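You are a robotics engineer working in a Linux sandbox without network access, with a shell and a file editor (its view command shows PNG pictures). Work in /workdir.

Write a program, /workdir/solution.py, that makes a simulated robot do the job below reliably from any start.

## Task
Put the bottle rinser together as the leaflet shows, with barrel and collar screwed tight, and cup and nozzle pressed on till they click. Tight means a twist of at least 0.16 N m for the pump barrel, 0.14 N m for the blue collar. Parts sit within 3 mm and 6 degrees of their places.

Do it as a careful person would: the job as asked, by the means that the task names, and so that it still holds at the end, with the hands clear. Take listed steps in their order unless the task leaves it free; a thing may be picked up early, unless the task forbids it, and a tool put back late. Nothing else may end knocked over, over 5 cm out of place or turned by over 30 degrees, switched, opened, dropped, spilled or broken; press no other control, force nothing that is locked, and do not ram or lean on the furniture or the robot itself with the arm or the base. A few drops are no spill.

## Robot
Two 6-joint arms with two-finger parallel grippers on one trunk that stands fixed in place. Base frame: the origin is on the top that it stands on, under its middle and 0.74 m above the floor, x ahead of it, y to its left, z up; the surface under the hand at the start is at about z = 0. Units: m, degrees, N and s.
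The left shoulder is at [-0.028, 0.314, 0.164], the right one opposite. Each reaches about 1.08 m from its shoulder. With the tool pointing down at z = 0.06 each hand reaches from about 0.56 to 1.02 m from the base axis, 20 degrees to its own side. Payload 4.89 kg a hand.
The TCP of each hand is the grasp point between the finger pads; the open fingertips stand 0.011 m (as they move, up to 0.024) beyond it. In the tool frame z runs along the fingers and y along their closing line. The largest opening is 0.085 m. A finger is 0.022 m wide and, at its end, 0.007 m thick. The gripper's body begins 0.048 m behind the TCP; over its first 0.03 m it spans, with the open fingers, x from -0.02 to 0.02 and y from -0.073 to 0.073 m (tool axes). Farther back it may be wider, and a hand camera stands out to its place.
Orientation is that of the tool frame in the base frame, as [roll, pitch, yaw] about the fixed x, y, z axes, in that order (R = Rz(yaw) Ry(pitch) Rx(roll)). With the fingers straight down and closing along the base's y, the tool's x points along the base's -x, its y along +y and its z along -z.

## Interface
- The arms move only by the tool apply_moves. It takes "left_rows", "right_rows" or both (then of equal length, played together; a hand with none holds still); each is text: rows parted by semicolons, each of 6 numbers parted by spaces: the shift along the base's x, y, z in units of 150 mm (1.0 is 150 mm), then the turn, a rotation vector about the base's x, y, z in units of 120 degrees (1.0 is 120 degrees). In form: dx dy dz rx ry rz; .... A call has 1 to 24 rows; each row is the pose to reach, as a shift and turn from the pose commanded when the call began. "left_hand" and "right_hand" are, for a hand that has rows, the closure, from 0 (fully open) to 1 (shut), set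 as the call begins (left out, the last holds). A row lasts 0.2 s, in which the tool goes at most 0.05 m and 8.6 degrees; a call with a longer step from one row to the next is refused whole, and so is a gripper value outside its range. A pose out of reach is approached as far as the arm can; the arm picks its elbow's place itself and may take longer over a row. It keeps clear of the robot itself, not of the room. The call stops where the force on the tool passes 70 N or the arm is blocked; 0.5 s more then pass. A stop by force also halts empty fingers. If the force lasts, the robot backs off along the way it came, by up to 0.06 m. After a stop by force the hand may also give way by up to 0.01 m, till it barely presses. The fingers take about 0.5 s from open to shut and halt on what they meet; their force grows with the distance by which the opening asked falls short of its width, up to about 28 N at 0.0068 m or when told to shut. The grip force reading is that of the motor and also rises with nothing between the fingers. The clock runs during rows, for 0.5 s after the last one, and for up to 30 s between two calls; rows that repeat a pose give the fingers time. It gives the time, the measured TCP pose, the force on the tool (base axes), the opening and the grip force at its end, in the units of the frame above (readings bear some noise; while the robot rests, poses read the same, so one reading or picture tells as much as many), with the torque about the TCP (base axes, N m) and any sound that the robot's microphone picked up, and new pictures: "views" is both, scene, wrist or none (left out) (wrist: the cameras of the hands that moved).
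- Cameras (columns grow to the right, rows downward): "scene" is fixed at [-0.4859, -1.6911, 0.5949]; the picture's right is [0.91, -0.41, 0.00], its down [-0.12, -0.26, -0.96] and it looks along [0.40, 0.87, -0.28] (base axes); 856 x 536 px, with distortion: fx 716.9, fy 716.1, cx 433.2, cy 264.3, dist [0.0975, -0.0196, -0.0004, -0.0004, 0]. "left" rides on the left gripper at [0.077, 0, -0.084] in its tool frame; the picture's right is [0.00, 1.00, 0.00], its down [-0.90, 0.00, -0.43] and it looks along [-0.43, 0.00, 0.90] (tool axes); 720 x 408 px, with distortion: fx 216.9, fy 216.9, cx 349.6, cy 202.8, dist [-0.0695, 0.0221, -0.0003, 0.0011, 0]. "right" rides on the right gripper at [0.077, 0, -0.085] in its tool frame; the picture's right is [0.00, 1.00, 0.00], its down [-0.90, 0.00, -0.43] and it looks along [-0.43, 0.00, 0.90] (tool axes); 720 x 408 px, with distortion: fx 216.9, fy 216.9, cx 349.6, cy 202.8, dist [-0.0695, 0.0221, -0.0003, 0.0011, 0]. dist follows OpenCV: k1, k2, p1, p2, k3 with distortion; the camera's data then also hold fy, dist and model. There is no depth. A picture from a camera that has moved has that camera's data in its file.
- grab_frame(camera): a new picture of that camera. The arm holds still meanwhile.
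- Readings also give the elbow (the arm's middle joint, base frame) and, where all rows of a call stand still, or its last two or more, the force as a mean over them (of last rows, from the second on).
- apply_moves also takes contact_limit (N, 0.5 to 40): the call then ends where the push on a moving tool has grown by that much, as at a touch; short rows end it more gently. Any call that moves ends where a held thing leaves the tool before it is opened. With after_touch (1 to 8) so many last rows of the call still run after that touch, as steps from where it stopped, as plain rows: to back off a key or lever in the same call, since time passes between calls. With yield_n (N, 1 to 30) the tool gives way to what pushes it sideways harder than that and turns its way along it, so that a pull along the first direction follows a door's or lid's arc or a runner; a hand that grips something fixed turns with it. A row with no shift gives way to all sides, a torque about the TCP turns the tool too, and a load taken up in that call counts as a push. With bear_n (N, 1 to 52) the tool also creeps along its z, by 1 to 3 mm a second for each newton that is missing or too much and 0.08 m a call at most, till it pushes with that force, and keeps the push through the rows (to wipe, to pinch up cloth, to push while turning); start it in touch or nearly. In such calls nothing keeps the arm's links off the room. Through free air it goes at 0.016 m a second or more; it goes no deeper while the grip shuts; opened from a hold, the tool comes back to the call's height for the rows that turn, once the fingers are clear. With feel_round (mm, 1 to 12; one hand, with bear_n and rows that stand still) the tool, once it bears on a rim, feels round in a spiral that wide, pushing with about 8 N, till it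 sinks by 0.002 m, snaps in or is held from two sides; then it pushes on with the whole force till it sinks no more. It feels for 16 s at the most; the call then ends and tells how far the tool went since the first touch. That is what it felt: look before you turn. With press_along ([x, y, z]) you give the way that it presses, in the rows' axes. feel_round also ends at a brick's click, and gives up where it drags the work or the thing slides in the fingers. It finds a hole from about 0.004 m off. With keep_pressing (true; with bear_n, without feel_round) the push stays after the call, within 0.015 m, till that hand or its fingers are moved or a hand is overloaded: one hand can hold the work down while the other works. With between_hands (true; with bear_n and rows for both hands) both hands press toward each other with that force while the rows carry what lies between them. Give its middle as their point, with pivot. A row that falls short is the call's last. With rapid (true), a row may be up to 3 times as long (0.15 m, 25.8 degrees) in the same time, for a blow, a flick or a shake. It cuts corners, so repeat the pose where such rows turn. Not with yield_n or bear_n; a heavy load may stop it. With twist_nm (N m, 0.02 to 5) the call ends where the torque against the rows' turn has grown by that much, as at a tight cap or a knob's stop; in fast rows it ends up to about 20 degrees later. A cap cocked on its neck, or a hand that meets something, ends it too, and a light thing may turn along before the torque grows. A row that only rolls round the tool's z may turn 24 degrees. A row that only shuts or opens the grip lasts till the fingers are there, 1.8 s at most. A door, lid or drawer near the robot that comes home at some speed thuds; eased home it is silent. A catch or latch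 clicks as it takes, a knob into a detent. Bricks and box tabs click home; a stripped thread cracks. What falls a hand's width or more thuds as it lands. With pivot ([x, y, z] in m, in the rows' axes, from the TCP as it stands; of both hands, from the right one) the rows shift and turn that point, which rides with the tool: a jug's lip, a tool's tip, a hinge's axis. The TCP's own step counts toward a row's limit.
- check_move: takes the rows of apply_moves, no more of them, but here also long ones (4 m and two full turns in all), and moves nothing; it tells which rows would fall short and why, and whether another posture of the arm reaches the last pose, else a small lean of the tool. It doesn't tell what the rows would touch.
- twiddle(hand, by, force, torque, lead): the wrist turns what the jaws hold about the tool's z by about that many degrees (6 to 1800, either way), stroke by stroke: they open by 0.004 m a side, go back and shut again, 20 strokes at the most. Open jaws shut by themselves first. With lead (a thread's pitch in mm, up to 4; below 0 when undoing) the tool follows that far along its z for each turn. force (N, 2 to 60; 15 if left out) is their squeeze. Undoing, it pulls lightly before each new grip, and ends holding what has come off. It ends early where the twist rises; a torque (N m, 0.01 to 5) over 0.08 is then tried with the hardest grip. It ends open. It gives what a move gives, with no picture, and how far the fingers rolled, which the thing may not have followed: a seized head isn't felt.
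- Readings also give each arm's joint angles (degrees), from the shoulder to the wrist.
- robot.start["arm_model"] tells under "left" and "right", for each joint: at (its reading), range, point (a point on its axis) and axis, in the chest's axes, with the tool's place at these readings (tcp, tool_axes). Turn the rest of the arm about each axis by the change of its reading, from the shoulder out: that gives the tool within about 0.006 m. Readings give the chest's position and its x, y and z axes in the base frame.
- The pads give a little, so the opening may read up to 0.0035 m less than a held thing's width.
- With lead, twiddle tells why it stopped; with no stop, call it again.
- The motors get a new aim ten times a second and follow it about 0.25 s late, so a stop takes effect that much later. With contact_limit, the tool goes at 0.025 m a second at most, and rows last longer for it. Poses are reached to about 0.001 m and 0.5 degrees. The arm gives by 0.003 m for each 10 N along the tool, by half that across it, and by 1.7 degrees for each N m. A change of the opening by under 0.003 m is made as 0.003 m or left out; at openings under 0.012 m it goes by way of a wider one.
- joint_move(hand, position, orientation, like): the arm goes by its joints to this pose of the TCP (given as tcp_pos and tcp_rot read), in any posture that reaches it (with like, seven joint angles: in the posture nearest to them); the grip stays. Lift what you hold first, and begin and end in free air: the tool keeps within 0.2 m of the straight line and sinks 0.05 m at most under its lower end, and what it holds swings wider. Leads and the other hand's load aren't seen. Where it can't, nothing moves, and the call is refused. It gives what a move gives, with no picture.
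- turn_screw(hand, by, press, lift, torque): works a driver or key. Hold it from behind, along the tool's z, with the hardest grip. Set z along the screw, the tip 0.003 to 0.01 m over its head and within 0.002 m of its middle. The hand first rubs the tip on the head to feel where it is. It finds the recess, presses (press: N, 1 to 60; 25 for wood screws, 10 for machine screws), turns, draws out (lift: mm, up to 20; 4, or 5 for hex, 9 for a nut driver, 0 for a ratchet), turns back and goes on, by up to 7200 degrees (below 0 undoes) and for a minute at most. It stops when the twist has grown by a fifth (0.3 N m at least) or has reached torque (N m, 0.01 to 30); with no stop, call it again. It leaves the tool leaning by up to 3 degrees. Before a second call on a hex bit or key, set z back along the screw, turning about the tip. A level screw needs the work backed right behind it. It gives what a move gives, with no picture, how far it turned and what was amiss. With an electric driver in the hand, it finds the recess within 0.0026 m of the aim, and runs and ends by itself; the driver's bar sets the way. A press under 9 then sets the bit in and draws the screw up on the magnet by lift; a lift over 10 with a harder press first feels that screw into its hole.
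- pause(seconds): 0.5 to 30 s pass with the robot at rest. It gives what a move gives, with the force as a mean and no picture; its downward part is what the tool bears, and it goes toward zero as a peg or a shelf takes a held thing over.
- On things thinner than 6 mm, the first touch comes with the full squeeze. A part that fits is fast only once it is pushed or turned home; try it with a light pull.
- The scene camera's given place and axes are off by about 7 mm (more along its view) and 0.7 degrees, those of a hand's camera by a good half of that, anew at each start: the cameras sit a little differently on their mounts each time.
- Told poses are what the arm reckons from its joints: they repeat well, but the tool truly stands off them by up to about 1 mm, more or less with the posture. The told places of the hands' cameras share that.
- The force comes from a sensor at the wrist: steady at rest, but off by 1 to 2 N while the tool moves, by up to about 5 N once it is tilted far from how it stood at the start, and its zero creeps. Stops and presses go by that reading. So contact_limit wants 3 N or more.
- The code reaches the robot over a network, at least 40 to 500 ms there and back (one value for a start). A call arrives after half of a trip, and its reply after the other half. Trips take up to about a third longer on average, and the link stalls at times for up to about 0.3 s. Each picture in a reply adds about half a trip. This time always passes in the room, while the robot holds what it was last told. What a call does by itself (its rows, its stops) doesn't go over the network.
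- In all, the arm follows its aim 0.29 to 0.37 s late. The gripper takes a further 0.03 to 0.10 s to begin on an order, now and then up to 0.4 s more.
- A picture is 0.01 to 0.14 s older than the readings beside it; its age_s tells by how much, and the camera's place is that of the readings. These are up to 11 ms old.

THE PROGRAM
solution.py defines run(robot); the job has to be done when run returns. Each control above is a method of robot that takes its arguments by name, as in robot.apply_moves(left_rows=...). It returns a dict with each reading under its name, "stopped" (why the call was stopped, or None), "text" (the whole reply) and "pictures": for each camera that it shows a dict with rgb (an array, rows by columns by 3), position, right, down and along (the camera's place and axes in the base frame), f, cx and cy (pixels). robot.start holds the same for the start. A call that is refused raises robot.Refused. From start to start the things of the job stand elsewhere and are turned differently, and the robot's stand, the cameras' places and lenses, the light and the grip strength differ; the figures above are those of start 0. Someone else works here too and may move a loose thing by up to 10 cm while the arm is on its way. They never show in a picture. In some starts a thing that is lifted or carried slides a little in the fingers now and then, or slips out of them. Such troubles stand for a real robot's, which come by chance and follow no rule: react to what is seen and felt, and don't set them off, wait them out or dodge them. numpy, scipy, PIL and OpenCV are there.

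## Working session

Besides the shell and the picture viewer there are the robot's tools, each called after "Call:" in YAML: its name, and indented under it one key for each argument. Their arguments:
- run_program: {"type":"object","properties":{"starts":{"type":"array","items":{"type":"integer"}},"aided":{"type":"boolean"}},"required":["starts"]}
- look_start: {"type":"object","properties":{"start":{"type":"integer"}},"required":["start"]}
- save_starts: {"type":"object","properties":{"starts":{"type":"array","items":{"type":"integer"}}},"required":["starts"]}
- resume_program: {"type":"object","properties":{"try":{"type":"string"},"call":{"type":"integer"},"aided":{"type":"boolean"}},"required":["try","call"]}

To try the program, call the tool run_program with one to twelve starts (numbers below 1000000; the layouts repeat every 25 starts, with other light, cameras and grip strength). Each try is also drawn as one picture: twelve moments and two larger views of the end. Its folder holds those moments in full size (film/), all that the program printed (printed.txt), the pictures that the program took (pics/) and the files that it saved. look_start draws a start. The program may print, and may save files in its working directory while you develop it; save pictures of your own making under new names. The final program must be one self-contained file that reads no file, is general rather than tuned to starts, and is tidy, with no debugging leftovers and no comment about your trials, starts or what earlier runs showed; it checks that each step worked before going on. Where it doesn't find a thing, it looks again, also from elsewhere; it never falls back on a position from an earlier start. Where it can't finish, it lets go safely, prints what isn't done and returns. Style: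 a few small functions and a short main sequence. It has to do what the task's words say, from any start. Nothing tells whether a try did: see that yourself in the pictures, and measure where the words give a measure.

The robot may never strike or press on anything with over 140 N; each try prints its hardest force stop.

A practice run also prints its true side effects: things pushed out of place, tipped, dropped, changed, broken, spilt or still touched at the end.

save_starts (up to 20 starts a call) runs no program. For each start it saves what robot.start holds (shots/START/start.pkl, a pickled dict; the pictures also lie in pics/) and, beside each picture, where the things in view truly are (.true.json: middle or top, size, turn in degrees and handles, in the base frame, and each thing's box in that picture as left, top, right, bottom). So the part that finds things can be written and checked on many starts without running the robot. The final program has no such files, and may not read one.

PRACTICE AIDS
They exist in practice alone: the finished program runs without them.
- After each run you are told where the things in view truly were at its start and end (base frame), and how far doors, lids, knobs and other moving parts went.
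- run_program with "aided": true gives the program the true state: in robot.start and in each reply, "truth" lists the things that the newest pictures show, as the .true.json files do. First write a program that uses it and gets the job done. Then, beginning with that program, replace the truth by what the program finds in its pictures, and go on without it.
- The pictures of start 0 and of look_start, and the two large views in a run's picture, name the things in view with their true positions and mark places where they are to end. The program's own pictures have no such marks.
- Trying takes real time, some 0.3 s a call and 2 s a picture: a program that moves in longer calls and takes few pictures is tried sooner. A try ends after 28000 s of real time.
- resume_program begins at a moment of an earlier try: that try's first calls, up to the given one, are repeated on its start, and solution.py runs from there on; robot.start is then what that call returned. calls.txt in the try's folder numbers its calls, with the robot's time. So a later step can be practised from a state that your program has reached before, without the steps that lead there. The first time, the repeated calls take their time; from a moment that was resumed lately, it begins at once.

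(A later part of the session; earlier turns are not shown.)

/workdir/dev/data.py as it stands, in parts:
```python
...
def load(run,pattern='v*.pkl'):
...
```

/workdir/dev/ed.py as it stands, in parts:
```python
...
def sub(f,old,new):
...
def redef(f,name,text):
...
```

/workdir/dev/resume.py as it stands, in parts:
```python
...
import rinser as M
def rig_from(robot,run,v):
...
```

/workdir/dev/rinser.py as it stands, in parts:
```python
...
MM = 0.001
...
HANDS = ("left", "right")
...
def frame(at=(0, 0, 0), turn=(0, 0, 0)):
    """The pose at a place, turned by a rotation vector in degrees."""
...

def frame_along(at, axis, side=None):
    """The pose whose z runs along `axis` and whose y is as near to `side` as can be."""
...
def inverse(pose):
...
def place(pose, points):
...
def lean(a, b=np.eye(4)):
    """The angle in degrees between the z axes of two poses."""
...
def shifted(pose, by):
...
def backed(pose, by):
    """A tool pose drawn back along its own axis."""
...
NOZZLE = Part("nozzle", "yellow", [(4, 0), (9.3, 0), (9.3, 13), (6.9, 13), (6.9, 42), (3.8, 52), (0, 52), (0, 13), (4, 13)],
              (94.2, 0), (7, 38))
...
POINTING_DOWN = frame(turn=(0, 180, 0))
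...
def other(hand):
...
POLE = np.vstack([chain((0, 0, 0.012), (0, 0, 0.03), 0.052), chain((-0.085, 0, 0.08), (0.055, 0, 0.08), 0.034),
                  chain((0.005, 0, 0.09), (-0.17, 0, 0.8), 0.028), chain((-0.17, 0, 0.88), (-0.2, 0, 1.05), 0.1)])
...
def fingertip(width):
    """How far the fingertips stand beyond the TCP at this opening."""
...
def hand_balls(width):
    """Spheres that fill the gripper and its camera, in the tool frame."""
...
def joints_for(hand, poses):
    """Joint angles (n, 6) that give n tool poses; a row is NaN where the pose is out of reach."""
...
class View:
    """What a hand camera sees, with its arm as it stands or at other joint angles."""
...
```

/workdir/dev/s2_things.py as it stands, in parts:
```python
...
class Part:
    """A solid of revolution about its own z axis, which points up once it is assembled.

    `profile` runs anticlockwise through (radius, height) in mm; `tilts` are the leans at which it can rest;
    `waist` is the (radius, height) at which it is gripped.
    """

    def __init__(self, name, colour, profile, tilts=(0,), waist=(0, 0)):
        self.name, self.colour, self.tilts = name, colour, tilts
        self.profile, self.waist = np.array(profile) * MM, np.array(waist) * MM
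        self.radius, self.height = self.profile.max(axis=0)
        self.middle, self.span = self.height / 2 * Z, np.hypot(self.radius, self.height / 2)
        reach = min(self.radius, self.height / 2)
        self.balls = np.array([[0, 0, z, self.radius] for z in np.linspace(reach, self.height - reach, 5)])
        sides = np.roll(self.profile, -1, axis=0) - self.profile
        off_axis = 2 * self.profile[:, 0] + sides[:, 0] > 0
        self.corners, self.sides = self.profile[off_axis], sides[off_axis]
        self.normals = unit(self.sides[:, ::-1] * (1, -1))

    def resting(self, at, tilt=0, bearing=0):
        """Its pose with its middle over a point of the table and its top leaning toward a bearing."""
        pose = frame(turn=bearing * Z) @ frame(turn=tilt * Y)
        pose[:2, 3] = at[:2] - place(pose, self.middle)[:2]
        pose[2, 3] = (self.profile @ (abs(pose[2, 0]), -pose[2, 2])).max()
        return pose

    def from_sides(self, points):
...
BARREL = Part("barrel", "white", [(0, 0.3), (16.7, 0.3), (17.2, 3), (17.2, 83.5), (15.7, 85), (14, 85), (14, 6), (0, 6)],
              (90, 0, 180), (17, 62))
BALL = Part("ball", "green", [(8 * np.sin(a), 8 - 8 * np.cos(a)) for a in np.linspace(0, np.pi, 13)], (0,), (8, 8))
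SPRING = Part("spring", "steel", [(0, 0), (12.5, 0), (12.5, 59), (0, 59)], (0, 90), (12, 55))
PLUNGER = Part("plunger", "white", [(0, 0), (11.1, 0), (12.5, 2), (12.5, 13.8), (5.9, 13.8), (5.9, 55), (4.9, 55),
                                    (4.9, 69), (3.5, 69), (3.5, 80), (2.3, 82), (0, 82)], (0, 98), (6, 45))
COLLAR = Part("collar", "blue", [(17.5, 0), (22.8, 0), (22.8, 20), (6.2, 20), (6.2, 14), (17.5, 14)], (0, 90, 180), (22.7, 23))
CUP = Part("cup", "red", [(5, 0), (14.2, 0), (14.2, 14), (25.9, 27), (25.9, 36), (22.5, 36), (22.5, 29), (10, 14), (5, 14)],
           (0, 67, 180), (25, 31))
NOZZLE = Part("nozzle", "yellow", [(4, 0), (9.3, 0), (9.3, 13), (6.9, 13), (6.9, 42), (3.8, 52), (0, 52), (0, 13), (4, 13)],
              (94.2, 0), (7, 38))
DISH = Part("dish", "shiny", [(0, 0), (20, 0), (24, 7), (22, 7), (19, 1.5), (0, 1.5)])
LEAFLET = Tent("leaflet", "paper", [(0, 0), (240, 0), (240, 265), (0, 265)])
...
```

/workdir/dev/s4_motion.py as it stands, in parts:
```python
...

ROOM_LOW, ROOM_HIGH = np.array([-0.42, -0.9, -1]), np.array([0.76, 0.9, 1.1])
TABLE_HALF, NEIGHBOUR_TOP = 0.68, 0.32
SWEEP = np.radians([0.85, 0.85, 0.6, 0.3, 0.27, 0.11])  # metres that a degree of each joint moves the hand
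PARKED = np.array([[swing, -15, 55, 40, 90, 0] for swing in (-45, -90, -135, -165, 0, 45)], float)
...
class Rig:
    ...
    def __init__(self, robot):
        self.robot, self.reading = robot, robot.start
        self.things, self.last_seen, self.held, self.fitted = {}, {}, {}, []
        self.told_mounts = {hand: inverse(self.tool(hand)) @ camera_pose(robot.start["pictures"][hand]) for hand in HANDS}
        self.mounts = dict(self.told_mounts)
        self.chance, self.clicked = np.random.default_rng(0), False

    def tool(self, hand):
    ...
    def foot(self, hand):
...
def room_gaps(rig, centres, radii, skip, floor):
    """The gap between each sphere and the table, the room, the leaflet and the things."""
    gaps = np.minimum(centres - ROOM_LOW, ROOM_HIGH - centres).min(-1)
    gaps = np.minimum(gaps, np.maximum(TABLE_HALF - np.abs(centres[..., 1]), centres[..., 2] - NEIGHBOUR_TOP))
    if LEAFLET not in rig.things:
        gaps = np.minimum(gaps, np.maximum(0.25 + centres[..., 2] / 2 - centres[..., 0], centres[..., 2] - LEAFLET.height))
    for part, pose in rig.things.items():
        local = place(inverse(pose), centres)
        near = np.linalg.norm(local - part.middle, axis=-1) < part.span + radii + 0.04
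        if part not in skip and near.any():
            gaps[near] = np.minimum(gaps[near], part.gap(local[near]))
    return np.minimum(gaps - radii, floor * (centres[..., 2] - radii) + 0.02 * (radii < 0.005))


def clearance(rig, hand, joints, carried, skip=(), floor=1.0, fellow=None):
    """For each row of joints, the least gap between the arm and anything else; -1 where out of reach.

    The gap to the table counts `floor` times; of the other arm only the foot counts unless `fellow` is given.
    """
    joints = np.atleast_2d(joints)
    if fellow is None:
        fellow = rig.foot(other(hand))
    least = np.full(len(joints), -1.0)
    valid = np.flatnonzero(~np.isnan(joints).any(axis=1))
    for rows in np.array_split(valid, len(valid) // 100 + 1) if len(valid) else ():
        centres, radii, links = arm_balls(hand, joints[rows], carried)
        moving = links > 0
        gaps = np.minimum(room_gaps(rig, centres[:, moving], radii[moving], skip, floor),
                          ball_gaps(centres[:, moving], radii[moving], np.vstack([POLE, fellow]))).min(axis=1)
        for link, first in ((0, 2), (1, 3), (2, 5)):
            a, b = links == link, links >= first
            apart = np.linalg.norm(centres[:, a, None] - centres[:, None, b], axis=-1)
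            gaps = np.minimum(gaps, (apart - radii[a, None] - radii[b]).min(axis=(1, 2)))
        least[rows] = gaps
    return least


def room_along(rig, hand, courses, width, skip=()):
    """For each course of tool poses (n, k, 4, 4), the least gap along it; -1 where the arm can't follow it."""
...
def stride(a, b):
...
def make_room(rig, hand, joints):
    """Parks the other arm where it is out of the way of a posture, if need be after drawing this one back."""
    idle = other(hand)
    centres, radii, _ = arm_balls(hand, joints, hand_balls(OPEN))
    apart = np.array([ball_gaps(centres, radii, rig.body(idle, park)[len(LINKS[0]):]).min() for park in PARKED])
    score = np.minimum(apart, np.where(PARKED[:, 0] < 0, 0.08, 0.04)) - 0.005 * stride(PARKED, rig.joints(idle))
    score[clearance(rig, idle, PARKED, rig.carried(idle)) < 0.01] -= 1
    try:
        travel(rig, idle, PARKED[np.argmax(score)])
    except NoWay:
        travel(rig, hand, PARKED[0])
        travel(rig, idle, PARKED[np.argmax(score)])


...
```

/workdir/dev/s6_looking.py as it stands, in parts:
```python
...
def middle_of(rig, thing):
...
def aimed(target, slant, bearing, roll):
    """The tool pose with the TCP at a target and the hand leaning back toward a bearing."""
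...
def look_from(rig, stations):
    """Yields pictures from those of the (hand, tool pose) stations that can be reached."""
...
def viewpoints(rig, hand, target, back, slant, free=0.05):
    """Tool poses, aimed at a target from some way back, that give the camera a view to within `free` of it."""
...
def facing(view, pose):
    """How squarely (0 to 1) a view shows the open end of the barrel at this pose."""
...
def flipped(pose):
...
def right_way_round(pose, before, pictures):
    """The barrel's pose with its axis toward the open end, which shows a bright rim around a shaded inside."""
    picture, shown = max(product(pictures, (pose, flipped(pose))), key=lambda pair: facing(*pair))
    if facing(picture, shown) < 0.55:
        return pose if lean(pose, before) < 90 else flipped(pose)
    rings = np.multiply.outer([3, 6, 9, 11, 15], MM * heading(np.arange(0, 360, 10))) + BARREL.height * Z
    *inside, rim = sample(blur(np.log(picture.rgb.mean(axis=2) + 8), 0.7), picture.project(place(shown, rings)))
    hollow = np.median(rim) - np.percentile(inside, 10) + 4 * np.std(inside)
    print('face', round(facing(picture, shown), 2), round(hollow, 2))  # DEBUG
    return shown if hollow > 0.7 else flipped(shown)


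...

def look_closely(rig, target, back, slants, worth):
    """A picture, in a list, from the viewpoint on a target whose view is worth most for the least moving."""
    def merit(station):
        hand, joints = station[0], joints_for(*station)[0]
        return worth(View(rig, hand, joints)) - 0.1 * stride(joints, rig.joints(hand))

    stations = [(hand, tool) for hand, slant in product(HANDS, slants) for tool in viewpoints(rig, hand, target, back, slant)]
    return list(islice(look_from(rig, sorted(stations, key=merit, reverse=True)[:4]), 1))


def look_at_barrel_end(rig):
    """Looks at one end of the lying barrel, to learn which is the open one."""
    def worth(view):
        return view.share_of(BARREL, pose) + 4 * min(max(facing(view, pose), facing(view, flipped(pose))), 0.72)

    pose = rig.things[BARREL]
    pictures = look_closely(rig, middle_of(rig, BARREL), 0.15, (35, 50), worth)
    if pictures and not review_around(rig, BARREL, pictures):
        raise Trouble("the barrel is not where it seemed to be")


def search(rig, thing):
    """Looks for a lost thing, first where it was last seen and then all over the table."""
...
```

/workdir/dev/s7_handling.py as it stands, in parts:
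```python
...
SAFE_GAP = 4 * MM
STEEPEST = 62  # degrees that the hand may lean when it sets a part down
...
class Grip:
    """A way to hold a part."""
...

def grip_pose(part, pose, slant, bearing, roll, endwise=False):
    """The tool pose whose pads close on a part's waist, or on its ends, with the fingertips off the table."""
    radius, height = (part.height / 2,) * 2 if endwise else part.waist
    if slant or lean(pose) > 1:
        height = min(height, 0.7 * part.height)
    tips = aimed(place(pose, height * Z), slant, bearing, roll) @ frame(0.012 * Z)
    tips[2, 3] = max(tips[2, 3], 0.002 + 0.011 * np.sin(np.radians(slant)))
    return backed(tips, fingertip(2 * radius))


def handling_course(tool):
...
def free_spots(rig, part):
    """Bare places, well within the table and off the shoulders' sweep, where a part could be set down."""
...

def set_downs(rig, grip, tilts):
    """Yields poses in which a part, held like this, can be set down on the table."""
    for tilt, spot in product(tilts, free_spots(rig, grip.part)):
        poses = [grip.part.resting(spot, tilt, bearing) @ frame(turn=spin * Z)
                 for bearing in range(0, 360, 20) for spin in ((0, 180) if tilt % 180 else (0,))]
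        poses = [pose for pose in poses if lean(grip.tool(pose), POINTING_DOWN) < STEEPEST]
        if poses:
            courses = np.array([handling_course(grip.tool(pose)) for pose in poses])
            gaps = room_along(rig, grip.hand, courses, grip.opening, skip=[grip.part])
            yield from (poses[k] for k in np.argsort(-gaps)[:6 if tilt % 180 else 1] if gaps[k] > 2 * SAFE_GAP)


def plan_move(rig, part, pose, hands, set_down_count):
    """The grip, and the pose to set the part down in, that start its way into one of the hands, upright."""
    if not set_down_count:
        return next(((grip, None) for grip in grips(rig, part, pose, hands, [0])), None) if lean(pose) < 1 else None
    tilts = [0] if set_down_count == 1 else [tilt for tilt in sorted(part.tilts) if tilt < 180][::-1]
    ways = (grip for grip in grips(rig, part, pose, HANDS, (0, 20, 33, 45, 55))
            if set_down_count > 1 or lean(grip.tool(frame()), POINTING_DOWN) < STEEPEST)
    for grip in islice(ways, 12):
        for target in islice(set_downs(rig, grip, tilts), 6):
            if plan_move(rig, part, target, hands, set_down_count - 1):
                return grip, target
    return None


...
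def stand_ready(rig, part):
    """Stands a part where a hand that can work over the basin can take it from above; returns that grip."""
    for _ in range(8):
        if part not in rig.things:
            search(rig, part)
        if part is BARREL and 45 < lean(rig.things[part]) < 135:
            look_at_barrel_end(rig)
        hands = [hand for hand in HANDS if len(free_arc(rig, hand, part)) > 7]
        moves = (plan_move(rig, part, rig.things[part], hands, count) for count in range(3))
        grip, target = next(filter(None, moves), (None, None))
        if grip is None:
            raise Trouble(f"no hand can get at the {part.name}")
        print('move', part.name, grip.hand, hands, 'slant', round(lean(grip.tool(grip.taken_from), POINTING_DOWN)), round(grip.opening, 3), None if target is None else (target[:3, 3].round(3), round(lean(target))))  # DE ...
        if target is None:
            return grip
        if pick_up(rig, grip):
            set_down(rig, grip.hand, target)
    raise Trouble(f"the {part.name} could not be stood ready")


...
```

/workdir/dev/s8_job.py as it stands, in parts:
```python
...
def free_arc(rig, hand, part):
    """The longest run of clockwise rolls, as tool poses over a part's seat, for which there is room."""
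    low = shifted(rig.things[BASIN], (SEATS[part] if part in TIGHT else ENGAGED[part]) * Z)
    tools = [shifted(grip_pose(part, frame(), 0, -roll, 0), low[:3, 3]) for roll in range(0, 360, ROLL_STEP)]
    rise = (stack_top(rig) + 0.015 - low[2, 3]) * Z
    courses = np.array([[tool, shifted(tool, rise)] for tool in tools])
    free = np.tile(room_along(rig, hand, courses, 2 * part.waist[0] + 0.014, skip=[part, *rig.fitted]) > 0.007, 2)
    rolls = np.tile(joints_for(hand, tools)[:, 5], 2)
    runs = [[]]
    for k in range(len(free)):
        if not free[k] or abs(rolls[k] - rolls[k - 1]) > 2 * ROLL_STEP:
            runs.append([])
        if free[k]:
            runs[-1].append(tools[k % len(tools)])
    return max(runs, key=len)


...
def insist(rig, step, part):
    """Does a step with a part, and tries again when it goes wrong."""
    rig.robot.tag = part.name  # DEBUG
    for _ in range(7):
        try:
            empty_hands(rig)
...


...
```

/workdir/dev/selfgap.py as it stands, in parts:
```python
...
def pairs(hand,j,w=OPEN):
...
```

View /tmp/bore.png

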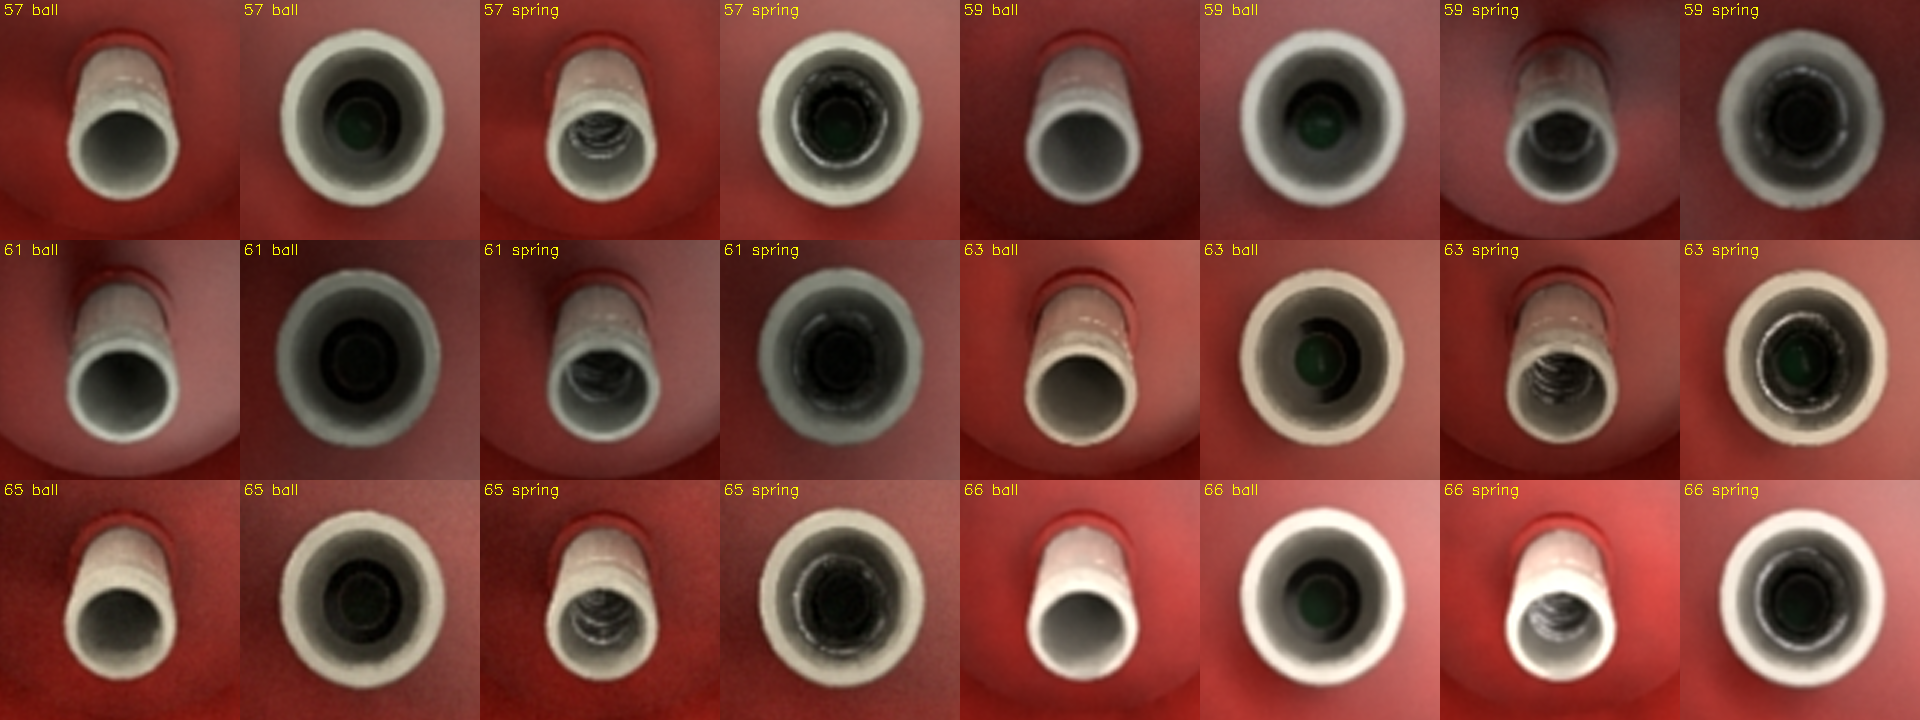

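```bash
cd /workdir/dev
cat world.py; cat ed.py; python - <<'E'
import pickle,glob
for v in (29,30,31,32,33):
    for f in glob.glob(f'/workdir/runs/015_start61/v{v:03d}*'):
        r=pickle.load(open(f,'rb')); print(f[-20:],r['read']['t'],r['fresh'].get('pump barrel',{}).get('centre'))
E
grep -v '^      #' ../runs/015_start61/log.txt | grep -n -B8 -A4 'review barrel 0.13 0.7'; grep 'spot barrel' ../runs/015_start61/log.txt; python -c "
import json;print(json.load(open('layouts.json'))['11']['pump barrel'])"
```

```text
"""Development only: a toy world for dry runs (no pictures: find() answers from the truth)."""
import pickle, sys, time, numpy as np, rinser as M, layouts, truthlib
from fake import Fake
from rinser import *
class World(Fake):
    def __init__(s,start):
        Fake.__init__(s,start); s.poses={}; s.held={}; s.turned={}; s.tag=''; s.pics=0
        for n,t in s.things.items():
            if n=='leaflet': s.poses[LEAFLET]=truthlib.true_leaflet(t)
            elif n in truthlib.NAMES:
                p=truthlib.NAMES[n]
                s.poses[p]=p.resting(np.array(t['centre']),p.tilts[0],t['yaw']+((85+180*(start//25%2)) if p is BARREL else 0)) if p in(BARREL,NOZZLE) else p.resting(np.array(t['centre']))
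    def tool(s,h):
        T=frame(s.state[h+'_tcp_pos']); T[:3,:3]=Rotation.from_euler('xyz',s.state[h+'_tcp_rot'],degrees=True).as_matrix(); return T
    def apply_moves(s,**kw):
        h='left' if 'left_rows' in kw else 'right'; T0=s.tool(h); w0=s.state[h+'_width']
        d=Fake.apply_moves(s,**kw); T=s.tool(h); d[h+'_ft_torque']=[0,0,0]
        if h+'_hand' in kw:
            if kw[h+'_hand']==1:
                for p in LOOSE:
                    if p in s.poses and p.gap(place(inverse(s.poses[p]),place(T,np.array([[0,.001,.015],[0,p.waist[0]-.001,.018],[0,0,.008]])))).min()<.004 and (np.linalg.norm(s.poses[p][:2,3]-s.poses[BASIN][:2,3])>.01 or p is getattr(s,'last',None)):
                        s.held[h]=p,inverse(T)@s.poses[p]; d[h+'_width']=p.height if abs(s.held[h][1][1,2])>.9 else 2*p.waist[0]; s.last=p
            elif h in s.held: s.held.pop(h)
        if h in s.held:
            p,ih=s.held[h]; dz=0; P=T@ih
            over=np.linalg.norm(P[:2,3]-s.poses[BASIN][:2,3])<.005
            low=(p.profile@(abs(np.hypot(*P[:2,2])),-P[2,2])).max()
            if 'bear_n' in kw and over:
                if p in TIGHT:
                    s.turned[p]=s.turned.get(p,0)-turn_between(T0,T)[2]
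                    if s.turned[p]>1080: d['stopped']='twist' if 'twist_nm' in kw else None; d[h+'_ft_torque']=[0,0,0 if 'twist_nm' in kw else .6]
                    dz=SEATS[p]+.009*max(0,1-s.turned[p]/1080)-P[2,3]
                elif kw['bear_n']>20: d['text']='heard: snap'; dz=SEATS[p]-P[2,3]
            elif 'contact_limit' in kw:
                floor=(ENGAGED[p] if p not in(BALL,SPRING) else .011) if over else low
                if P[2,3]<floor: dz=floor-P[2,3]; d['stopped']='touch'
            d[h+'_tcp_pos'][2]+=dz; s.poses[p]=s.tool(h)@ih
        if 'views' in kw: s.pics+=1; d=dict(d,pictures=s.start['pictures'])
        return d
def patch(w):
    def find(thing,pictures,around=.3*X,within=(.45,.66)):
        P=w.poses.get(thing)
        if P is None: return None,0
        m=place(P,thing.middle)
        if (np.abs(m[:2]-around[:2])>np.array(within)+.01).any() or not any(p.shows(place(P,thing.cloud[:20]),thing).mean()>.5 for p in pictures): return None,0
        if thing is not LEAFLET: P=thing.resting(m,min(thing.tilts,key=lambda t:abs(t-lean(P))),np.degrees(np.arctan2(P[1,2],P[0,2])) if lean(P)>1 else 0)
        return P,.7
    M.find=find; M.fit=lambda thing,pics,model,spread,reaches=0:(np.zeros(len(spread)),1.0 if pics else 0); M.right_way_round=lambda pose,before,pictures:pose
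if __name__=='__main__':
    import io,contextlib,traceback
    for st in map(int,sys.argv[2:]):
        w=World(st); patch(w); t=time.time(); buf=io.StringIO()
        with contextlib.redirect_stdout(buf):
            try: M.run(w)
            except Exception: traceback.print_exc(file=buf)
        out=buf.getvalue(); open(f'/tmp/dry{st}.txt','w').write(out)
        print(st,'sim',w.state['t'],'calls',w.calls,'pics',w.pics,'cpu',round(time.time()-t),'moves',out.count('move '))
        print(''.join('   '+l+'\n' for l in out.split('\n') if sys.argv[1]=='v' or any(k in l for k in('Trying','Stopped','Error','fake','File'))),end='',flush=True)
"""Development only: sub(file, old, new) and redef(file, name, text)."""
import re
def sub(f,old,new):
    s=open('/workdir/dev/'+f).read(); assert s.count(old)==1,(f,old[:60],s.count(old)); open('/workdir/dev/'+f,'w').write(s.replace(old,new))
def redef(f,name,text):
    s=open('/workdir/dev/'+f).read(); m=re.search(r'^(def|class) '+name+r'\b.*?(?=\n\n\n|\Z)',s,re.S|re.M); assert m,name
    new=s[:m.start()]+text.strip('\n')+s[m.end():] if text.strip() else s[:m.start()].rstrip('\n')+s[m.end():]
    open('/workdir/dev/'+f,'w').write(new.rstrip('\n')+'\n')
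61/v029_r_barrel.pkl 274.5 [0.518, 0.042, 0.017]
61/v030_r_barrel.pkl 285.8 [0.569, -0.012, 0.017]
61/v031_r_barrel.pkl 291.1 [0.569, -0.012, 0.017]
61/v032_r_barrel.pkl 298.6 [0.569, -0.012, 0.017]
61/v033_r_barrel.pkl 309.3 [0.569, -0.012, 0.017]
58-move spring right ['left', 'right'] slant 0 0.048 None
59-move ball right ['left', 'right'] slant 0 0.04 None
60-      [v029 #101]
61-review barrel 0 0.53 [ 1.3 -1.  -0. ] 90
62-move barrel right ['left', 'right'] slant 33 0.058 (array([ 0.54, -0.09, -0.  ]), 0)
63-      [v030 #105]
64-      [v031 #107]
65-review barrel 0 0.36 [ 34.9 -21.5   0. ] 90
66:review barrel 0.13 0.7 [ 51.  -53.7   0. ] 90
67-      [v032 #109]
68-review barrel 0 0.73 [ 0.3 -0.3  0. ] 90
69-move barrel right ['left', 'right'] slant 33 0.058 (array([ 0.54, -0.09, -0.  ]), 0)
70-      [v033 #113]
spot barrel 0.8 [0.517 0.042 0.017]
{'name': 'pump barrel', 'centre': [0.518, 0.042, 0.017], 'size': [0.034, 0.034, 0.085], 'yaw': -146.0, 'tilt': 90, 'foot_top_z': [0.0, 0.034], 'box': [249, 341, 285, 410]}
```

```bash
cd /workdir/dev; export OMP_NUM_THREADS=1; cat > /tmp/e1.py <<'E'
import sys; sys.path.insert(0,'/workdir/dev')
from ed import *
f='s2_things.py'
sub(f,"""    `waist` is the (radius, height) at which it is gripped.
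""","""    `waists` are the (radius, height) at which it can be gripped, the first being the one to fit it by.
""")
sub(f,"""tilts=(0,), waist=(0, 0)):""","""tilts=(0,), waists=((0, 0),)):""")
sub(f,"""self.profile, self.waist = np.array(profile) * MM, np.array(waist) * MM""","""self.profile, self.waists = np.array(profile) * MM, np.array(waists) * MM""")
sub(f,"(90, 0, 180), (17, 62))","(90, 0, 180), [(17, 62), (17, 25)])")
sub(f,"(0,), (8, 8))","(0,), [(8, 8)])")
sub(f,"(0, 90), (12, 55))","(0, 90), [(12, 55), (12, 18)])")
sub(f,"(0, 98), (6, 45))","(0, 98), [(6, 45), (12.5, 8)])")
sub(f,"(0, 90, 180), (22.7, 23))","(0, 90, 180), [(22.7, 23)])")
sub(f,"(0, 67, 180), (25, 31))","(0, 67, 180), [(25, 31), (14.2, 7)])")
sub(f,"(94.2, 0), (7, 38))","(94.2, 0), [(7, 38), (9.3, 7)])")
f='s4_motion.py'
sub(f,"""ROOM_LOW, ROOM_HIGH = np.array([-0.42, -0.9, -1]), np.array([0.76, 0.9, 1.1])
""","""ROOM_LOW, ROOM_HIGH = np.array([-0.42, -0.9, -1]), np.array([0.8, 0.9, 1.1])
FREE_BEHIND_LEAFLET = 0.21  # it stands near the table's far edge, and the room ends soon after that
GUARD = 0.029  # the robot refuses to come nearer to itself
""")
sub(f,"""        self.chance, self.clicked = np.random.default_rng(0), False
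""","""        self.chance, self.setbacks, self.clicked = np.random.default_rng(0), 0, False

    def whim(self):
        \"\"\"A random number to add to the merit of a choice, so that a step that went wrong is tried in another way.\"\"\"
        return self.setbacks * self.chance.normal()
""")
sub(f,"""    if LEAFLET not in rig.things:
        gaps = np.minimum(gaps, np.maximum(0.25 + centres[..., 2] / 2 - centres[..., 0], centres[..., 2] - LEAFLET.height))
""","""    if LEAFLET in rig.things:
        gaps = np.minimum(gaps, rig.things[LEAFLET][0, 3] + FREE_BEHIND_LEAFLET - centres[..., 0])
    else:
        gaps = np.minimum(gaps, np.maximum(0.25 + centres[..., 2] / 2 - centres[..., 0], centres[..., 2] - LEAFLET.height))
        gaps = np.minimum(gaps, 0.42 + FREE_BEHIND_LEAFLET - centres[..., 0])
""")
sub(f,"""        fellow = rig.foot(other(hand))
""","""        fellow = rig.foot(other(hand))
    robot = np.vstack([POLE, fellow + (0, 0, 0, GUARD)])
""")
sub(f,"np.vstack([POLE, fellow]))).min(axis=1)","robot)).min(axis=1)")
sub(f,"(apart - radii[a, None] - radii[b]).min(axis=(1, 2)))","(apart - radii[a, None] - radii[b]).min(axis=(1, 2)) - GUARD)")
sub(f,"np.where(PARKED[:, 0] < 0, 0.08, 0.04))","np.where(PARKED[:, 0] < 0, 0.1, 0.06))")
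f='s6_looking.py'
sub(f,"if facing(picture, shown) < 0.55:","if facing(picture, shown) < 0.65:")
redef(f,'look_closely','''
def look_closely(rig, target, back, slants, worth, free=0.05):
    """A picture, in a list, from the viewpoint on a target whose view is worth most for the least moving."""
    def merit(station):
        hand, joints = station[0], joints_for(*station)[0]
        return worth(View(rig, hand, joints)) - 0.1 * stride(joints, rig.joints(hand)) + 0.1 * rig.whim()

    stations = [(hand, tool) for hand, slant in product(HANDS, slants)
                for tool in viewpoints(rig, hand, target, back, slant, free)]
    return list(islice(look_from(rig, sorted(stations, key=merit, reverse=True)[:4]), 1))
''')
redef(f,'look_at_barrel_end','''
def look_at_barrel_end(rig):
    """Looks at one end of the lying barrel, to learn which is the open one."""
    def worth(view):
        return 4 * min(max(facing(view, pose), facing(view, flipped(pose))), 0.8)

    pose = rig.things[BARREL]
    pictures = look_closely(rig, middle_of(rig, BARREL), 0.15, (35, 50), worth, free=0.085)
    if pictures:
        rig.things[BARREL] = right_way_round(pose, pose, pictures)
''')
f='s7_handling.py'
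redef(f,'grip_pose','''
def grip_pose(part, pose, waist, slant, bearing, roll):
    """The tool pose whose pads close on a part at a (radius, height), with the fingertips off what it rests on."""
    radius, height = waist
    if slant or lean(pose) > 1:
        height = min(height, 0.7 * part.height)
    tips = aimed(place(pose, height * Z), slant, bearing, roll) @ frame(0.012 * Z)
    tips[2, 3] = max(tips[2, 3], part.lowest(pose) + 0.002 + 0.011 * np.sin(np.radians(slant)))
    return backed(tips, fingertip(2 * radius))
''')
redef(f,'grips','''
def grips_at(rig, part, pose, hands, slants, waist, skew):
    """Yields the merit and the grip for each way to close on a waist; with a skew of 90 that is on the part's ends."""
    lying = np.hypot(*pose[:2, 2]) > 0.1
    bearings = np.degrees(np.arctan2(pose[1, 2], pose[0, 2])) + skew + np.arange(0, 360, 180 if lying else 15)
    tools = [grip_pose(part, pose, waist, slant, bearing, roll)
             for slant, bearing in product(slants, bearings) for roll in ((0, 180) if slant else (0,))]
    courses, width = np.array([handling_course(tool) for tool in tools]), 2 * waist[0]
    for hand, slack in product(hands, (0.024, 0.012)):
        fingers = hand_balls(width + slack)
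        for tool, gap in zip(tools, room_along(rig, hand, courses, width + slack, skip=[part])):
            if gap > SAFE_GAP and (part.gap(place(inverse(pose) @ tool, fingers[:, :3])) > fingers[:, 3] + 2 * MM).all():
                merit = min(gap, 0.02) + slack / 4 - 0.002 * stride(joints_for(hand, tool)[0], rig.joints(hand))
                squared = pose if lying else frame_along(pose[:3, 3], pose[:3, 2], tool[:3, 1])
                yield merit + 0.002 * rig.whim(), Grip(hand, part, squared, inverse(tool) @ squared, width, width + slack)


def grips(rig, part, pose, hands, slants):
    """Yields the ways to take a part that rests at this pose, waist by waist, the roomiest first."""
    holds = [(waist, 0) for waist in part.waists[:1 if lean(pose) < 1 else None]]
    if 45 < lean(pose) < 135 and part.height < 0.06:
        holds.append(((part.height / 2,) * 2, 90))
    for hold in holds:
        for _, grip in sorted(grips_at(rig, part, pose, hands, slants, *hold), key=lambda pair: -pair[0]):
            yield grip
''')
redef(f,'set_downs','''
def set_downs(rig, grip, tilts):
    """Yields poses in which a part, held like this, can be set down on the table."""
    for tilt in tilts:
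        poses = [grip.part.resting(0 * X, tilt, bearing) @ frame(turn=spin * Z)
                 for bearing in range(0, 360, 20) for spin in ((0, 180) if tilt % 180 else (0,))]
        poses = np.array([pose for pose in poses if lean(grip.tool(pose), POINTING_DOWN) < STEEPEST])
        for spot in free_spots(rig, grip.part) if len(poses) else ():
            there = shifted(poses, spot * (1, 1, 0))
            courses = np.array([handling_course(grip.tool(pose)) for pose in there])
            gaps = room_along(rig, grip.hand, courses, grip.opening, skip=[grip.part])
            yield from (there[k] for k in np.argsort(-gaps)[:6 if tilt % 180 else 1] if gaps[k] > 2 * SAFE_GAP)
''')
redef(f,'plan_move','''
def plan_move(rig, part, pose, hands, set_down_count):
    """The grip, and the pose to set the part down in, that start its way into one of the hands, upright."""
    if not set_down_count:
        return next(((grip, None) for grip in grips(rig, part, pose, hands, [0])), None) if lean(pose) < 1 else None
    tilts = [0] if set_down_count == 1 else [tilt for tilt in sorted(part.tilts) if tilt < 180][::-1]
    moves = ((grip, target) for grip in grips(rig, part, pose, HANDS, (0, 20, 33, 45, 55))
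             for target in islice(set_downs(rig, grip, tilts), 6))
    return next((move for move in islice(moves, 60) if plan_move(rig, part, move[1], hands, set_down_count - 1)), None)
''')
sub(f,"""    for _ in range(8):
        if part not in rig.things:
            search(rig, part)
        if part is BARREL and 45 < lean(rig.things[part]) < 135:
""","""    for attempt in range(8):
        if part not in rig.things:
            search(rig, part)
        if part is BARREL and not attempt and 45 < lean(rig.things[part]) < 135:
""")
sub('s2_things.py',"""        pose[2, 3] = (self.profile @ (abs(pose[2, 0]), -pose[2, 2])).max()
        return pose
""","""        pose[2, 3] = -self.lowest(pose)
        return pose

    def lowest(self, pose):
        return pose[2, 3] - (self.profile @ (np.hypot(*pose[:2, 2]), -pose[2, 2])).max()
""")
f='s8_job.py'
sub(f,"grip_pose(part, frame(), 0, -roll, 0)","grip_pose(part, frame(), part.waists[0], 0, -roll, 0)")
sub(f,"2 * part.waist[0] + 0.014","2 * part.waists[0, 0] + 0.014")
sub(f,"""    for _ in range(7):
        try:""","""    for rig.setbacks in range(7):
        try:""")
E
python /tmp/e1.py; sed -i 's/p\.waist\[0\]/p.waists[0,0]/g' world.py
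python - <<'E'
s=open('/workdir/dev/world.py').read()
s=s.replace("d[h+'_width']=p.height if abs(s.held[h][1][1,2])>.9 else 2*p.waists[0,0]","d[h+'_width']=p.height if abs(s.held[h][1][1,2])>.9 else 2*min(p.waists,key=lambda w:abs(w[1]-place(inverse(s.held[h][1]),.008*Z)[2]))[0]")
s=s.replace("M.right_way_round=lambda pose,before,pictures:pose","""M.right_way_round=lambda pose,before,pictures:(pose if lean(pose,w.poses[BARREL])<90 else flipped(pose)) if max(facing(p,q) for p in pictures for q in (pose,flipped(pose)))>(.85 if os.environ.get('BLIND') else .65) else (pose if lean(pose,before)<90 else flipped(pose))""")
s=s.replace("        return P,.7","        return (flipped(P) if thing is BARREL and os.environ.get('BLIND') and lean(P)>45 else P),.7")
s=s.replace("import pickle,","import os, pickle,")
open('/workdir/dev/world.py','w').write(s)
E
./build.sh; (python world.py q 0 2 4 6 8 10 12 14 16 18 20 22 24 > /tmp/w0.txt 2>&1 &) ; timeout 560 python world.py q 17 19 23 1 3 5 7 9 11 13 15 21 > /tmp/w1.txt 2>&1; cat /tmp/w0.txt /tmp/w1.txt
```

```text
0 sim 118.7 calls 49 pics 20 cpu 2 moves 0
   Trying again: no hand can get at the nozzle.
   Trying again: no hand can get at the nozzle.
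   Trying again: no hand can get at the nozzle.
   Trying again: no hand can get at the nozzle.
   Trying again: no hand can get at the nozzle.
   Trying again: no hand can get at the nozzle.
   Trying again: no hand can get at the nozzle.
   Stopped: the nozzle could not be fitted. Not fitted: barrel, ball, spring, plunger, collar, cup, nozzle.
2 sim 640.4 calls 292 pics 56 cpu 5 moves 16
4 sim 673.3 calls 309 pics 60 cpu 5 moves 17
6 sim 710.0 calls 318 pics 60 cpu 6 moves 17
8 sim 725.6 calls 332 pics 63 cpu 8 moves 18
10 sim 691.4 calls 304 pics 57 cpu 7 moves 16
12 sim 635.4 calls 292 pics 57 cpu 5 moves 16
14 sim 655.3 calls 297 pics 57 cpu 5 moves 16
16 sim 631.3 calls 293 pics 57 cpu 5 moves 16
18 sim 685.1 calls 313 pics 60 cpu 6 moves 17
20 sim 651.5 calls 295 pics 57 cpu 5 moves 16
22 sim 690.1 calls 315 pics 60 cpu 6 moves 17
24 sim 731.4 calls 334 pics 63 cpu 7 moves 18
17 sim 764.9 calls 351 pics 66 cpu 8 moves 19
19 sim 685.4 calls 312 pics 60 cpu 7 moves 17
23 sim 696.4 calls 316 pics 60 cpu 8 moves 17
1 sim 687.1 calls 313 pics 60 cpu 5 moves 17
3 sim 715.9 calls 317 pics 60 cpu 7 moves 17
5 sim 645.9 calls 295 pics 57 cpu 5 moves 16
7 sim 694.5 calls 315 pics 60 cpu 7 moves 17
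9 sim 717.7 calls 329 pics 63 cpu 8 moves 18
11 sim 697.5 calls 317 pics 60 cpu 7 moves 17
13 sim 642.7 calls 295 pics 57 cpu 5 moves 16
15 sim 681.5 calls 311 pics 60 cpu 6 moves 17
21 sim 704.3 calls 317 pics 60 cpu 19 moves 17
```

```bash
cd /workdir/dev; export OMP_NUM_THREADS=1; cat > /tmp/n0.py <<'E'
import sys; sys.path.insert(0,'/workdir/dev')
from data import *
from selfgap import pairs
rig,pics=load('015_start50','v030*'); rig=pics[0].rig
pose=rig.things[NOZZLE]; b0=np.degrees(np.arctan2(pose[1,2],pose[0,2])); print(b0,middle_of(rig,NOZZLE))
res=[]
for hand in HANDS:
  for waist in NOZZLE.waists:
    for skew in range(-180,180,10):
      for slant in (0,20,33,45,55,65):
        for roll in (0,180):
            t=grip_pose(NOZZLE,pose,waist,slant,b0+skew,roll); w=2*waist[0]+0.012
            g=room_along(rig,hand,np.array([handling_course(t)]),w,skip=[NOZZLE])[0]
            if g>-0.012:
                j=joints_for(hand,t)[0]; p=pairs(hand,j,w); k=min(p,key=lambda k:p[k]+(k[0]=='P')*.029+(k in('35','24','P0'))*1)
                res.append((round(g*1000,1),hand,waist[1],skew,slant,roll,j.round().tolist(),k,round(p[k]*1000)))
for r in sorted(res,reverse=True)[:45]: print(*r)
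print()
for r in sorted([r for r in res if abs(r[3])>=160 or abs(r[3])<=20],reverse=True)[:15]: print(*r)
E
python /tmp/n0.py
```

```text
70.14091643518339 [-0.05424115 -0.46206781  0.00832293]
3.7 right 0.007 100 55 0 [160.0, 6.0, 144.0, 96.0, 98.0, -6.0] 05 33
2.2 right 0.007 90 55 0 [153.0, 5.0, 146.0, 96.0, 96.0, -4.0] 05 31
-4.9 right 0.007 100 65 0 [161.0, 16.0, 140.0, 91.0, 99.0, -4.0] 05 33
-4.9 right 0.007 90 65 0 [154.0, 15.0, 141.0, 91.0, 96.0, -3.0] 05 32
-4.9 right 0.007 80 65 0 [146.0, 14.0, 143.0, 92.0, 94.0, -2.0] 05 31
-4.9 right 0.007 70 65 0 [138.0, 12.0, 146.0, 93.0, 92.0, -1.0] 15 30
-5.7 right 0.007 110 33 180 [163.0, -17.0, 154.0, 105.0, 99.0, 165.0] 15 30
-6.3 right 0.007 100 45 0 [159.0, -4.0, 149.0, 100.0, 98.0, -8.0] 15 23
-7.4 right 0.007 80 55 0 [146.0, 3.0, 147.0, 96.0, 94.0, -3.0] 15 22
-9.9 right 0.038 110 65 0 [163.0, 16.0, 141.0, 92.0, 106.0, -8.0] 05 19
-10.4 right 0.038 110 55 180 [161.0, 6.0, 145.0, 97.0, 105.0, 169.0] 05 19
-10.4 right 0.038 110 55 0 [161.0, 6.0, 145.0, 97.0, 105.0, -11.0] 05 19
-10.6 right 0.038 110 45 180 [159.0, -5.0, 150.0, 102.0, 105.0, 165.0] 05 18
-10.6 right 0.038 110 45 0 [159.0, -5.0, 150.0, 102.0, 105.0, -15.0] 05 18
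-11.0 right 0.038 120 33 180 [161.0, -20.0, 156.0, 107.0, 105.0, 155.0] 05 21
```

```bash
cd /workdir/dev; export OMP_NUM_THREADS=1; sed -i 's/^res=\[\]/res=[]; M.TABLE_HALF=.9/; s/k,round(p\[k\]\*1000)))/k,round(p[k]*1000),ext(hand,t,w)))/' /tmp/n0.py; sed -i '2i def ext(hand,t,w):\n    c,r,l=arm_balls(hand,joints_for(hand,np.array(handling_course(t))),hand_balls(w)); y=c[...,1]-r; z=c[...,2]-r; o=y<-.68\n    return y.min().round(2),(z[o].min().round(2) if o.any() else None)' /tmp/n0.py; python /tmp/n0.py | sed 's/np.float64//g'; python - <<'E'
import pickle
s=pickle.load(open('/workdir/shots/0/start.pkl','rb'))
print([j['range'] for j in s['arm_model']['right']['joints']] if 'joints' in s['arm_model']['right'] else s['arm_model']['right'])
E
```

```text
70.14091643518339 [-0.05424115 -0.46206781  0.00832293]
6.5 right 0.007 160 55 0 [-163.0, 8.0, 144.0, 101.0, 116.0, -20.0] 05 36 ((-0.75), (0.12))
6.3 right 0.007 160 45 180 [-166.0, -2.0, 149.0, 108.0, 114.0, 153.0] 05 35 ((-0.72), (0.18))
6.3 right 0.007 160 45 0 [-166.0, -2.0, 149.0, 108.0, 114.0, -27.0] 05 35 ((-0.72), (0.18))
4.2 right 0.007 170 55 0 [-157.0, 7.0, 145.0, 103.0, 120.0, -23.0] 05 33 ((-0.78), (0.1))
4.0 right 0.007 170 45 180 [-161.0, -3.0, 150.0, 110.0, 117.0, 149.0] 05 33 ((-0.74), (0.15))
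4.0 right 0.007 170 45 0 [-161.0, -3.0, 150.0, 110.0, 117.0, -31.0] 05 33 ((-0.74), (0.15))
3.7 right 0.007 100 55 0 [160.0, 6.0, 144.0, 96.0, 98.0, -6.0] 05 33 ((-0.63), None)
2.5 right 0.007 -180 55 0 [-152.0, 6.0, 147.0, 106.0, 123.0, -27.0] 05 32 ((-0.8), (0.07))
2.5 right 0.007 -180 33 180 [-163.0, -18.0, 158.0, 119.0, 116.0, 132.0] 05 31 ((-0.71), (0.24))
2.5 right 0.007 -180 33 0 [-163.0, -18.0, 158.0, 119.0, 116.0, -48.0] 05 31 ((-0.71), (0.24))
2.4 right 0.007 -180 45 180 [-156.0, -4.0, 152.0, 113.0, 120.0, 144.0] 05 31 ((-0.76), (0.14))
2.4 right 0.007 -180 45 0 [-156.0, -4.0, 152.0, 113.0, 120.0, -36.0] 05 31 ((-0.76), (0.14))
2.2 right 0.007 90 55 0 [153.0, 5.0, 146.0, 96.0, 96.0, -4.0] 05 31 ((-0.64), None)
1.6 right 0.007 -170 55 0 [-146.0, 5.0, 149.0, 110.0, 126.0, -31.0] 05 31 ((-0.81), (0.07))
1.4 right 0.007 -160 55 0 [-141.0, 4.0, 152.0, 114.0, 130.0, -36.0] 05 30 ((-0.81), (0.07))
1.4 right 0.007 -170 45 180 [-151.0, -5.0, 154.0, 117.0, 123.0, 139.0] 05 30 ((-0.77), (0.07))
1.4 right 0.007 -170 45 0 [-151.0, -5.0, 154.0, 117.0, 123.0, -41.0] 05 30 ((-0.77), (0.13))
-0.0 right 0.007 -160 45 180 [-147.0, -7.0, 157.0, 121.0, 126.0, 133.0] 05 29 ((-0.77), (0.07))
-0.0 right 0.007 -160 45 0 [-147.0, -7.0, 157.0, 121.0, 126.0, -47.0] 05 29 ((-0.77), (0.13))
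-4.9 right 0.007 170 65 0 [-155.0, 16.0, 140.0, 96.0, 121.0, -16.0] 05 34 ((-0.8), (0.04))
-4.9 right 0.007 160 65 0 [-161.0, 17.0, 139.0, 94.0, 118.0, -14.0] 05 36 ((-0.77), (0.07))
-4.9 right 0.007 150 65 0 [-167.0, 17.0, 138.0, 93.0, 114.0, -12.0] 05 39 ((-0.73), (0.09))
-4.9 right 0.007 100 65 0 [161.0, 16.0, 140.0, 91.0, 99.0, -4.0] 05 33 ((-0.63), None)
-4.9 right 0.007 90 65 0 [154.0, 15.0, 141.0, 91.0, 96.0, -3.0] 05 32 ((-0.62), None)
-4.9 right 0.007 80 65 0 [146.0, 14.0, 143.0, 92.0, 94.0, -2.0] 05 31 ((-0.61), None)
-4.9 right 0.007 70 65 0 [138.0, 12.0, 146.0, 93.0, 92.0, -1.0] 15 30 ((-0.6), None)
-4.9 right 0.007 -150 65 0 [-132.0, 12.0, 151.0, 110.0, 136.0, -29.0] 05 25 ((-0.84), (0.03))
-4.9 right 0.007 -160 65 0 [-138.0, 14.0, 147.0, 106.0, 132.0, -25.0] 05 31 ((-0.84), (0.03))
-4.9 right 0.007 -170 65 0 [-143.0, 15.0, 145.0, 102.0, 128.0, -22.0] 05 31 ((-0.84), (0.03))
-4.9 right 0.007 -180 65 0 [-149.0, 16.0, 142.0, 99.0, 125.0, -19.0] 05 32 ((-0.83), (0.04))
-5.4 right 0.007 -170 33 180 [-160.0, -19.0, 160.0, 122.0, 118.0, 125.0] 13 24 ((-0.71), (0.22))
-5.4 right 0.007 -170 33 0 [-160.0, -19.0, 160.0, 122.0, 118.0, -55.0] 13 24 ((-0.71), (0.22))
-5.7 right 0.007 110 33 180 [163.0, -17.0, 154.0, 105.0, 99.0, 165.0] 15 30 ((-0.68), (0.48))
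-6.0 right 0.007 -150 55 0 [-136.0, 2.0, 155.0, 119.0, 133.0, -41.0] 05 23 ((-0.81), (0.07))
-6.3 right 0.007 100 45 0 [159.0, -4.0, 149.0, 100.0, 98.0, -8.0] 15 23 ((-0.66), None)
-7.4 right 0.007 80 55 0 [146.0, 3.0, 147.0, 96.0, 94.0, -3.0] 15 22 ((-0.64), None)
-7.6 right 0.007 170 55 180 [-157.0, 7.0, 145.0, 103.0, 120.0, 157.0] 05 33 ((-0.78), (0.1))
-7.6 right 0.007 160 55 180 [-163.0, 8.0, 144.0, 101.0, 116.0, 160.0] 05 36 ((-0.75), (0.12))
-7.6 right 0.007 -150 55 180 [-136.0, 2.0, 155.0, 119.0, 133.0, 139.0] 05 23 ((-0.81), (0.04))
-7.6 right 0.007 -160 55 180 [-141.0, 4.0, 152.0, 114.0, 130.0, 144.0] 05 30 ((-0.81), (0.04))
-7.6 right 0.007 -170 55 180 [-146.0, 5.0, 149.0, 110.0, 126.0, 149.0] 05 31 ((-0.81), (0.04))
-7.6 right 0.007 -180 55 180 [-152.0, 6.0, 147.0, 106.0, 123.0, 153.0] 05 32 ((-0.8), (0.04))
-8.3 right 0.007 -150 45 180 [-142.0, -9.0, 160.0, 127.0, 129.0, 126.0] 05 21 ((-0.77), (0.07))
-8.3 right 0.007 -150 45 0 [-142.0, -9.0, 160.0, 127.0, 129.0, -54.0] 05 21 ((-0.77), (0.13))
-9.9 right 0.038 110 65 0 [163.0, 16.0, 141.0, 92.0, 106.0, -8.0] 05 19 ((-0.63), None)

6.5 right 0.007 160 55 0 [-163.0, 8.0, 144.0, 101.0, 116.0, -20.0] 05 36 ((-0.75), (0.12))
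6.3 right 0.007 160 45 180 [-166.0, -2.0, 149.0, 108.0, 114.0, 153.0] 05 35 ((-0.72), (0.18))
6.3 right 0.007 160 45 0 [-166.0, -2.0, 149.0, 108.0, 114.0, -27.0] 05 35 ((-0.72), (0.18))
4.2 right 0.007 170 55 0 [-157.0, 7.0, 145.0, 103.0, 120.0, -23.0] 05 33 ((-0.78), (0.1))
4.0 right 0.007 170 45 180 [-161.0, -3.0, 150.0, 110.0, 117.0, 149.0] 05 33 ((-0.74), (0.15))
4.0 right 0.007 170 45 0 [-161.0, -3.0, 150.0, 110.0, 117.0, -31.0] 05 33 ((-0.74), (0.15))
2.5 right 0.007 -180 55 0 [-152.0, 6.0, 147.0, 106.0, 123.0, -27.0] 05 32 ((-0.8), (0.07))
2.5 right 0.007 -180 33 180 [-163.0, -18.0, 158.0, 119.0, 116.0, 132.0] 05 31 ((-0.71), (0.24))
2.5 right 0.007 -180 33 0 [-163.0, -18.0, 158.0, 119.0, 116.0, -48.0] 05 31 ((-0.71), (0.24))
2.4 right 0.007 -180 45 180 [-156.0, -4.0, 152.0, 113.0, 120.0, 144.0] 05 31 ((-0.76), (0.14))
2.4 right 0.007 -180 45 0 [-156.0, -4.0, 152.0, 113.0, 120.0, -36.0] 05 31 ((-0.76), (0.14))
1.6 right 0.007 -170 55 0 [-146.0, 5.0, 149.0, 110.0, 126.0, -31.0] 05 31 ((-0.81), (0.07))
1.4 right 0.007 -160 55 0 [-141.0, 4.0, 152.0, 114.0, 130.0, -36.0] 05 30 ((-0.81), (0.07))
1.4 right 0.007 -170 45 180 [-151.0, -5.0, 154.0, 117.0, 123.0, 139.0] 05 30 ((-0.77), (0.07))
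1.4 right 0.007 -170 45 0 [-151.0, -5.0, 154.0, 117.0, 123.0, -41.0] 05 30 ((-0.77), (0.13))
{'at': [-45.84, -20.81, 0.0, 108.5, 87.79, 89.98, -45.81], 'range': [[-170.0, 170.0], [-95.0, 112.0], [0.0, 0.0], [2.0, 164.0], [-66.0, 273.0], [-170.0, 170.0], [-175.0, 175.0]], 'point': [[0.06, -0.42, 0.0], [0.159, -0.3239, 0.0], [0.159, -0.3239, 0.0], [-0.0402, -0.3068, 0.3973], [0.2327, -0.5878, 0.4131], [0.3238, -0.4993, 0.4131], [0.3936, -0.5711, 0.3133]], 'axis': [[0.0, 0.0, 1.0], [0.7173, 0.6967, 0.0], [0.0, 0.0, 0.0], [0.7173, 0.6967, 0.0], [-0.7173, -0.6967, 0.0], [-0.6967, 0.7173, -0.0017], [0.0014, -0.001, -1.0]], 'slides': [False, False, False, False, False, False, False], 'tcp': [0.3938, -0.5713, 0.1712], 'tool_axes': [[-1.0, 0.0005, -0.0014], [0.0005, 1.0, -0.001], [0.0014, -0.001, -1.0]]}
```

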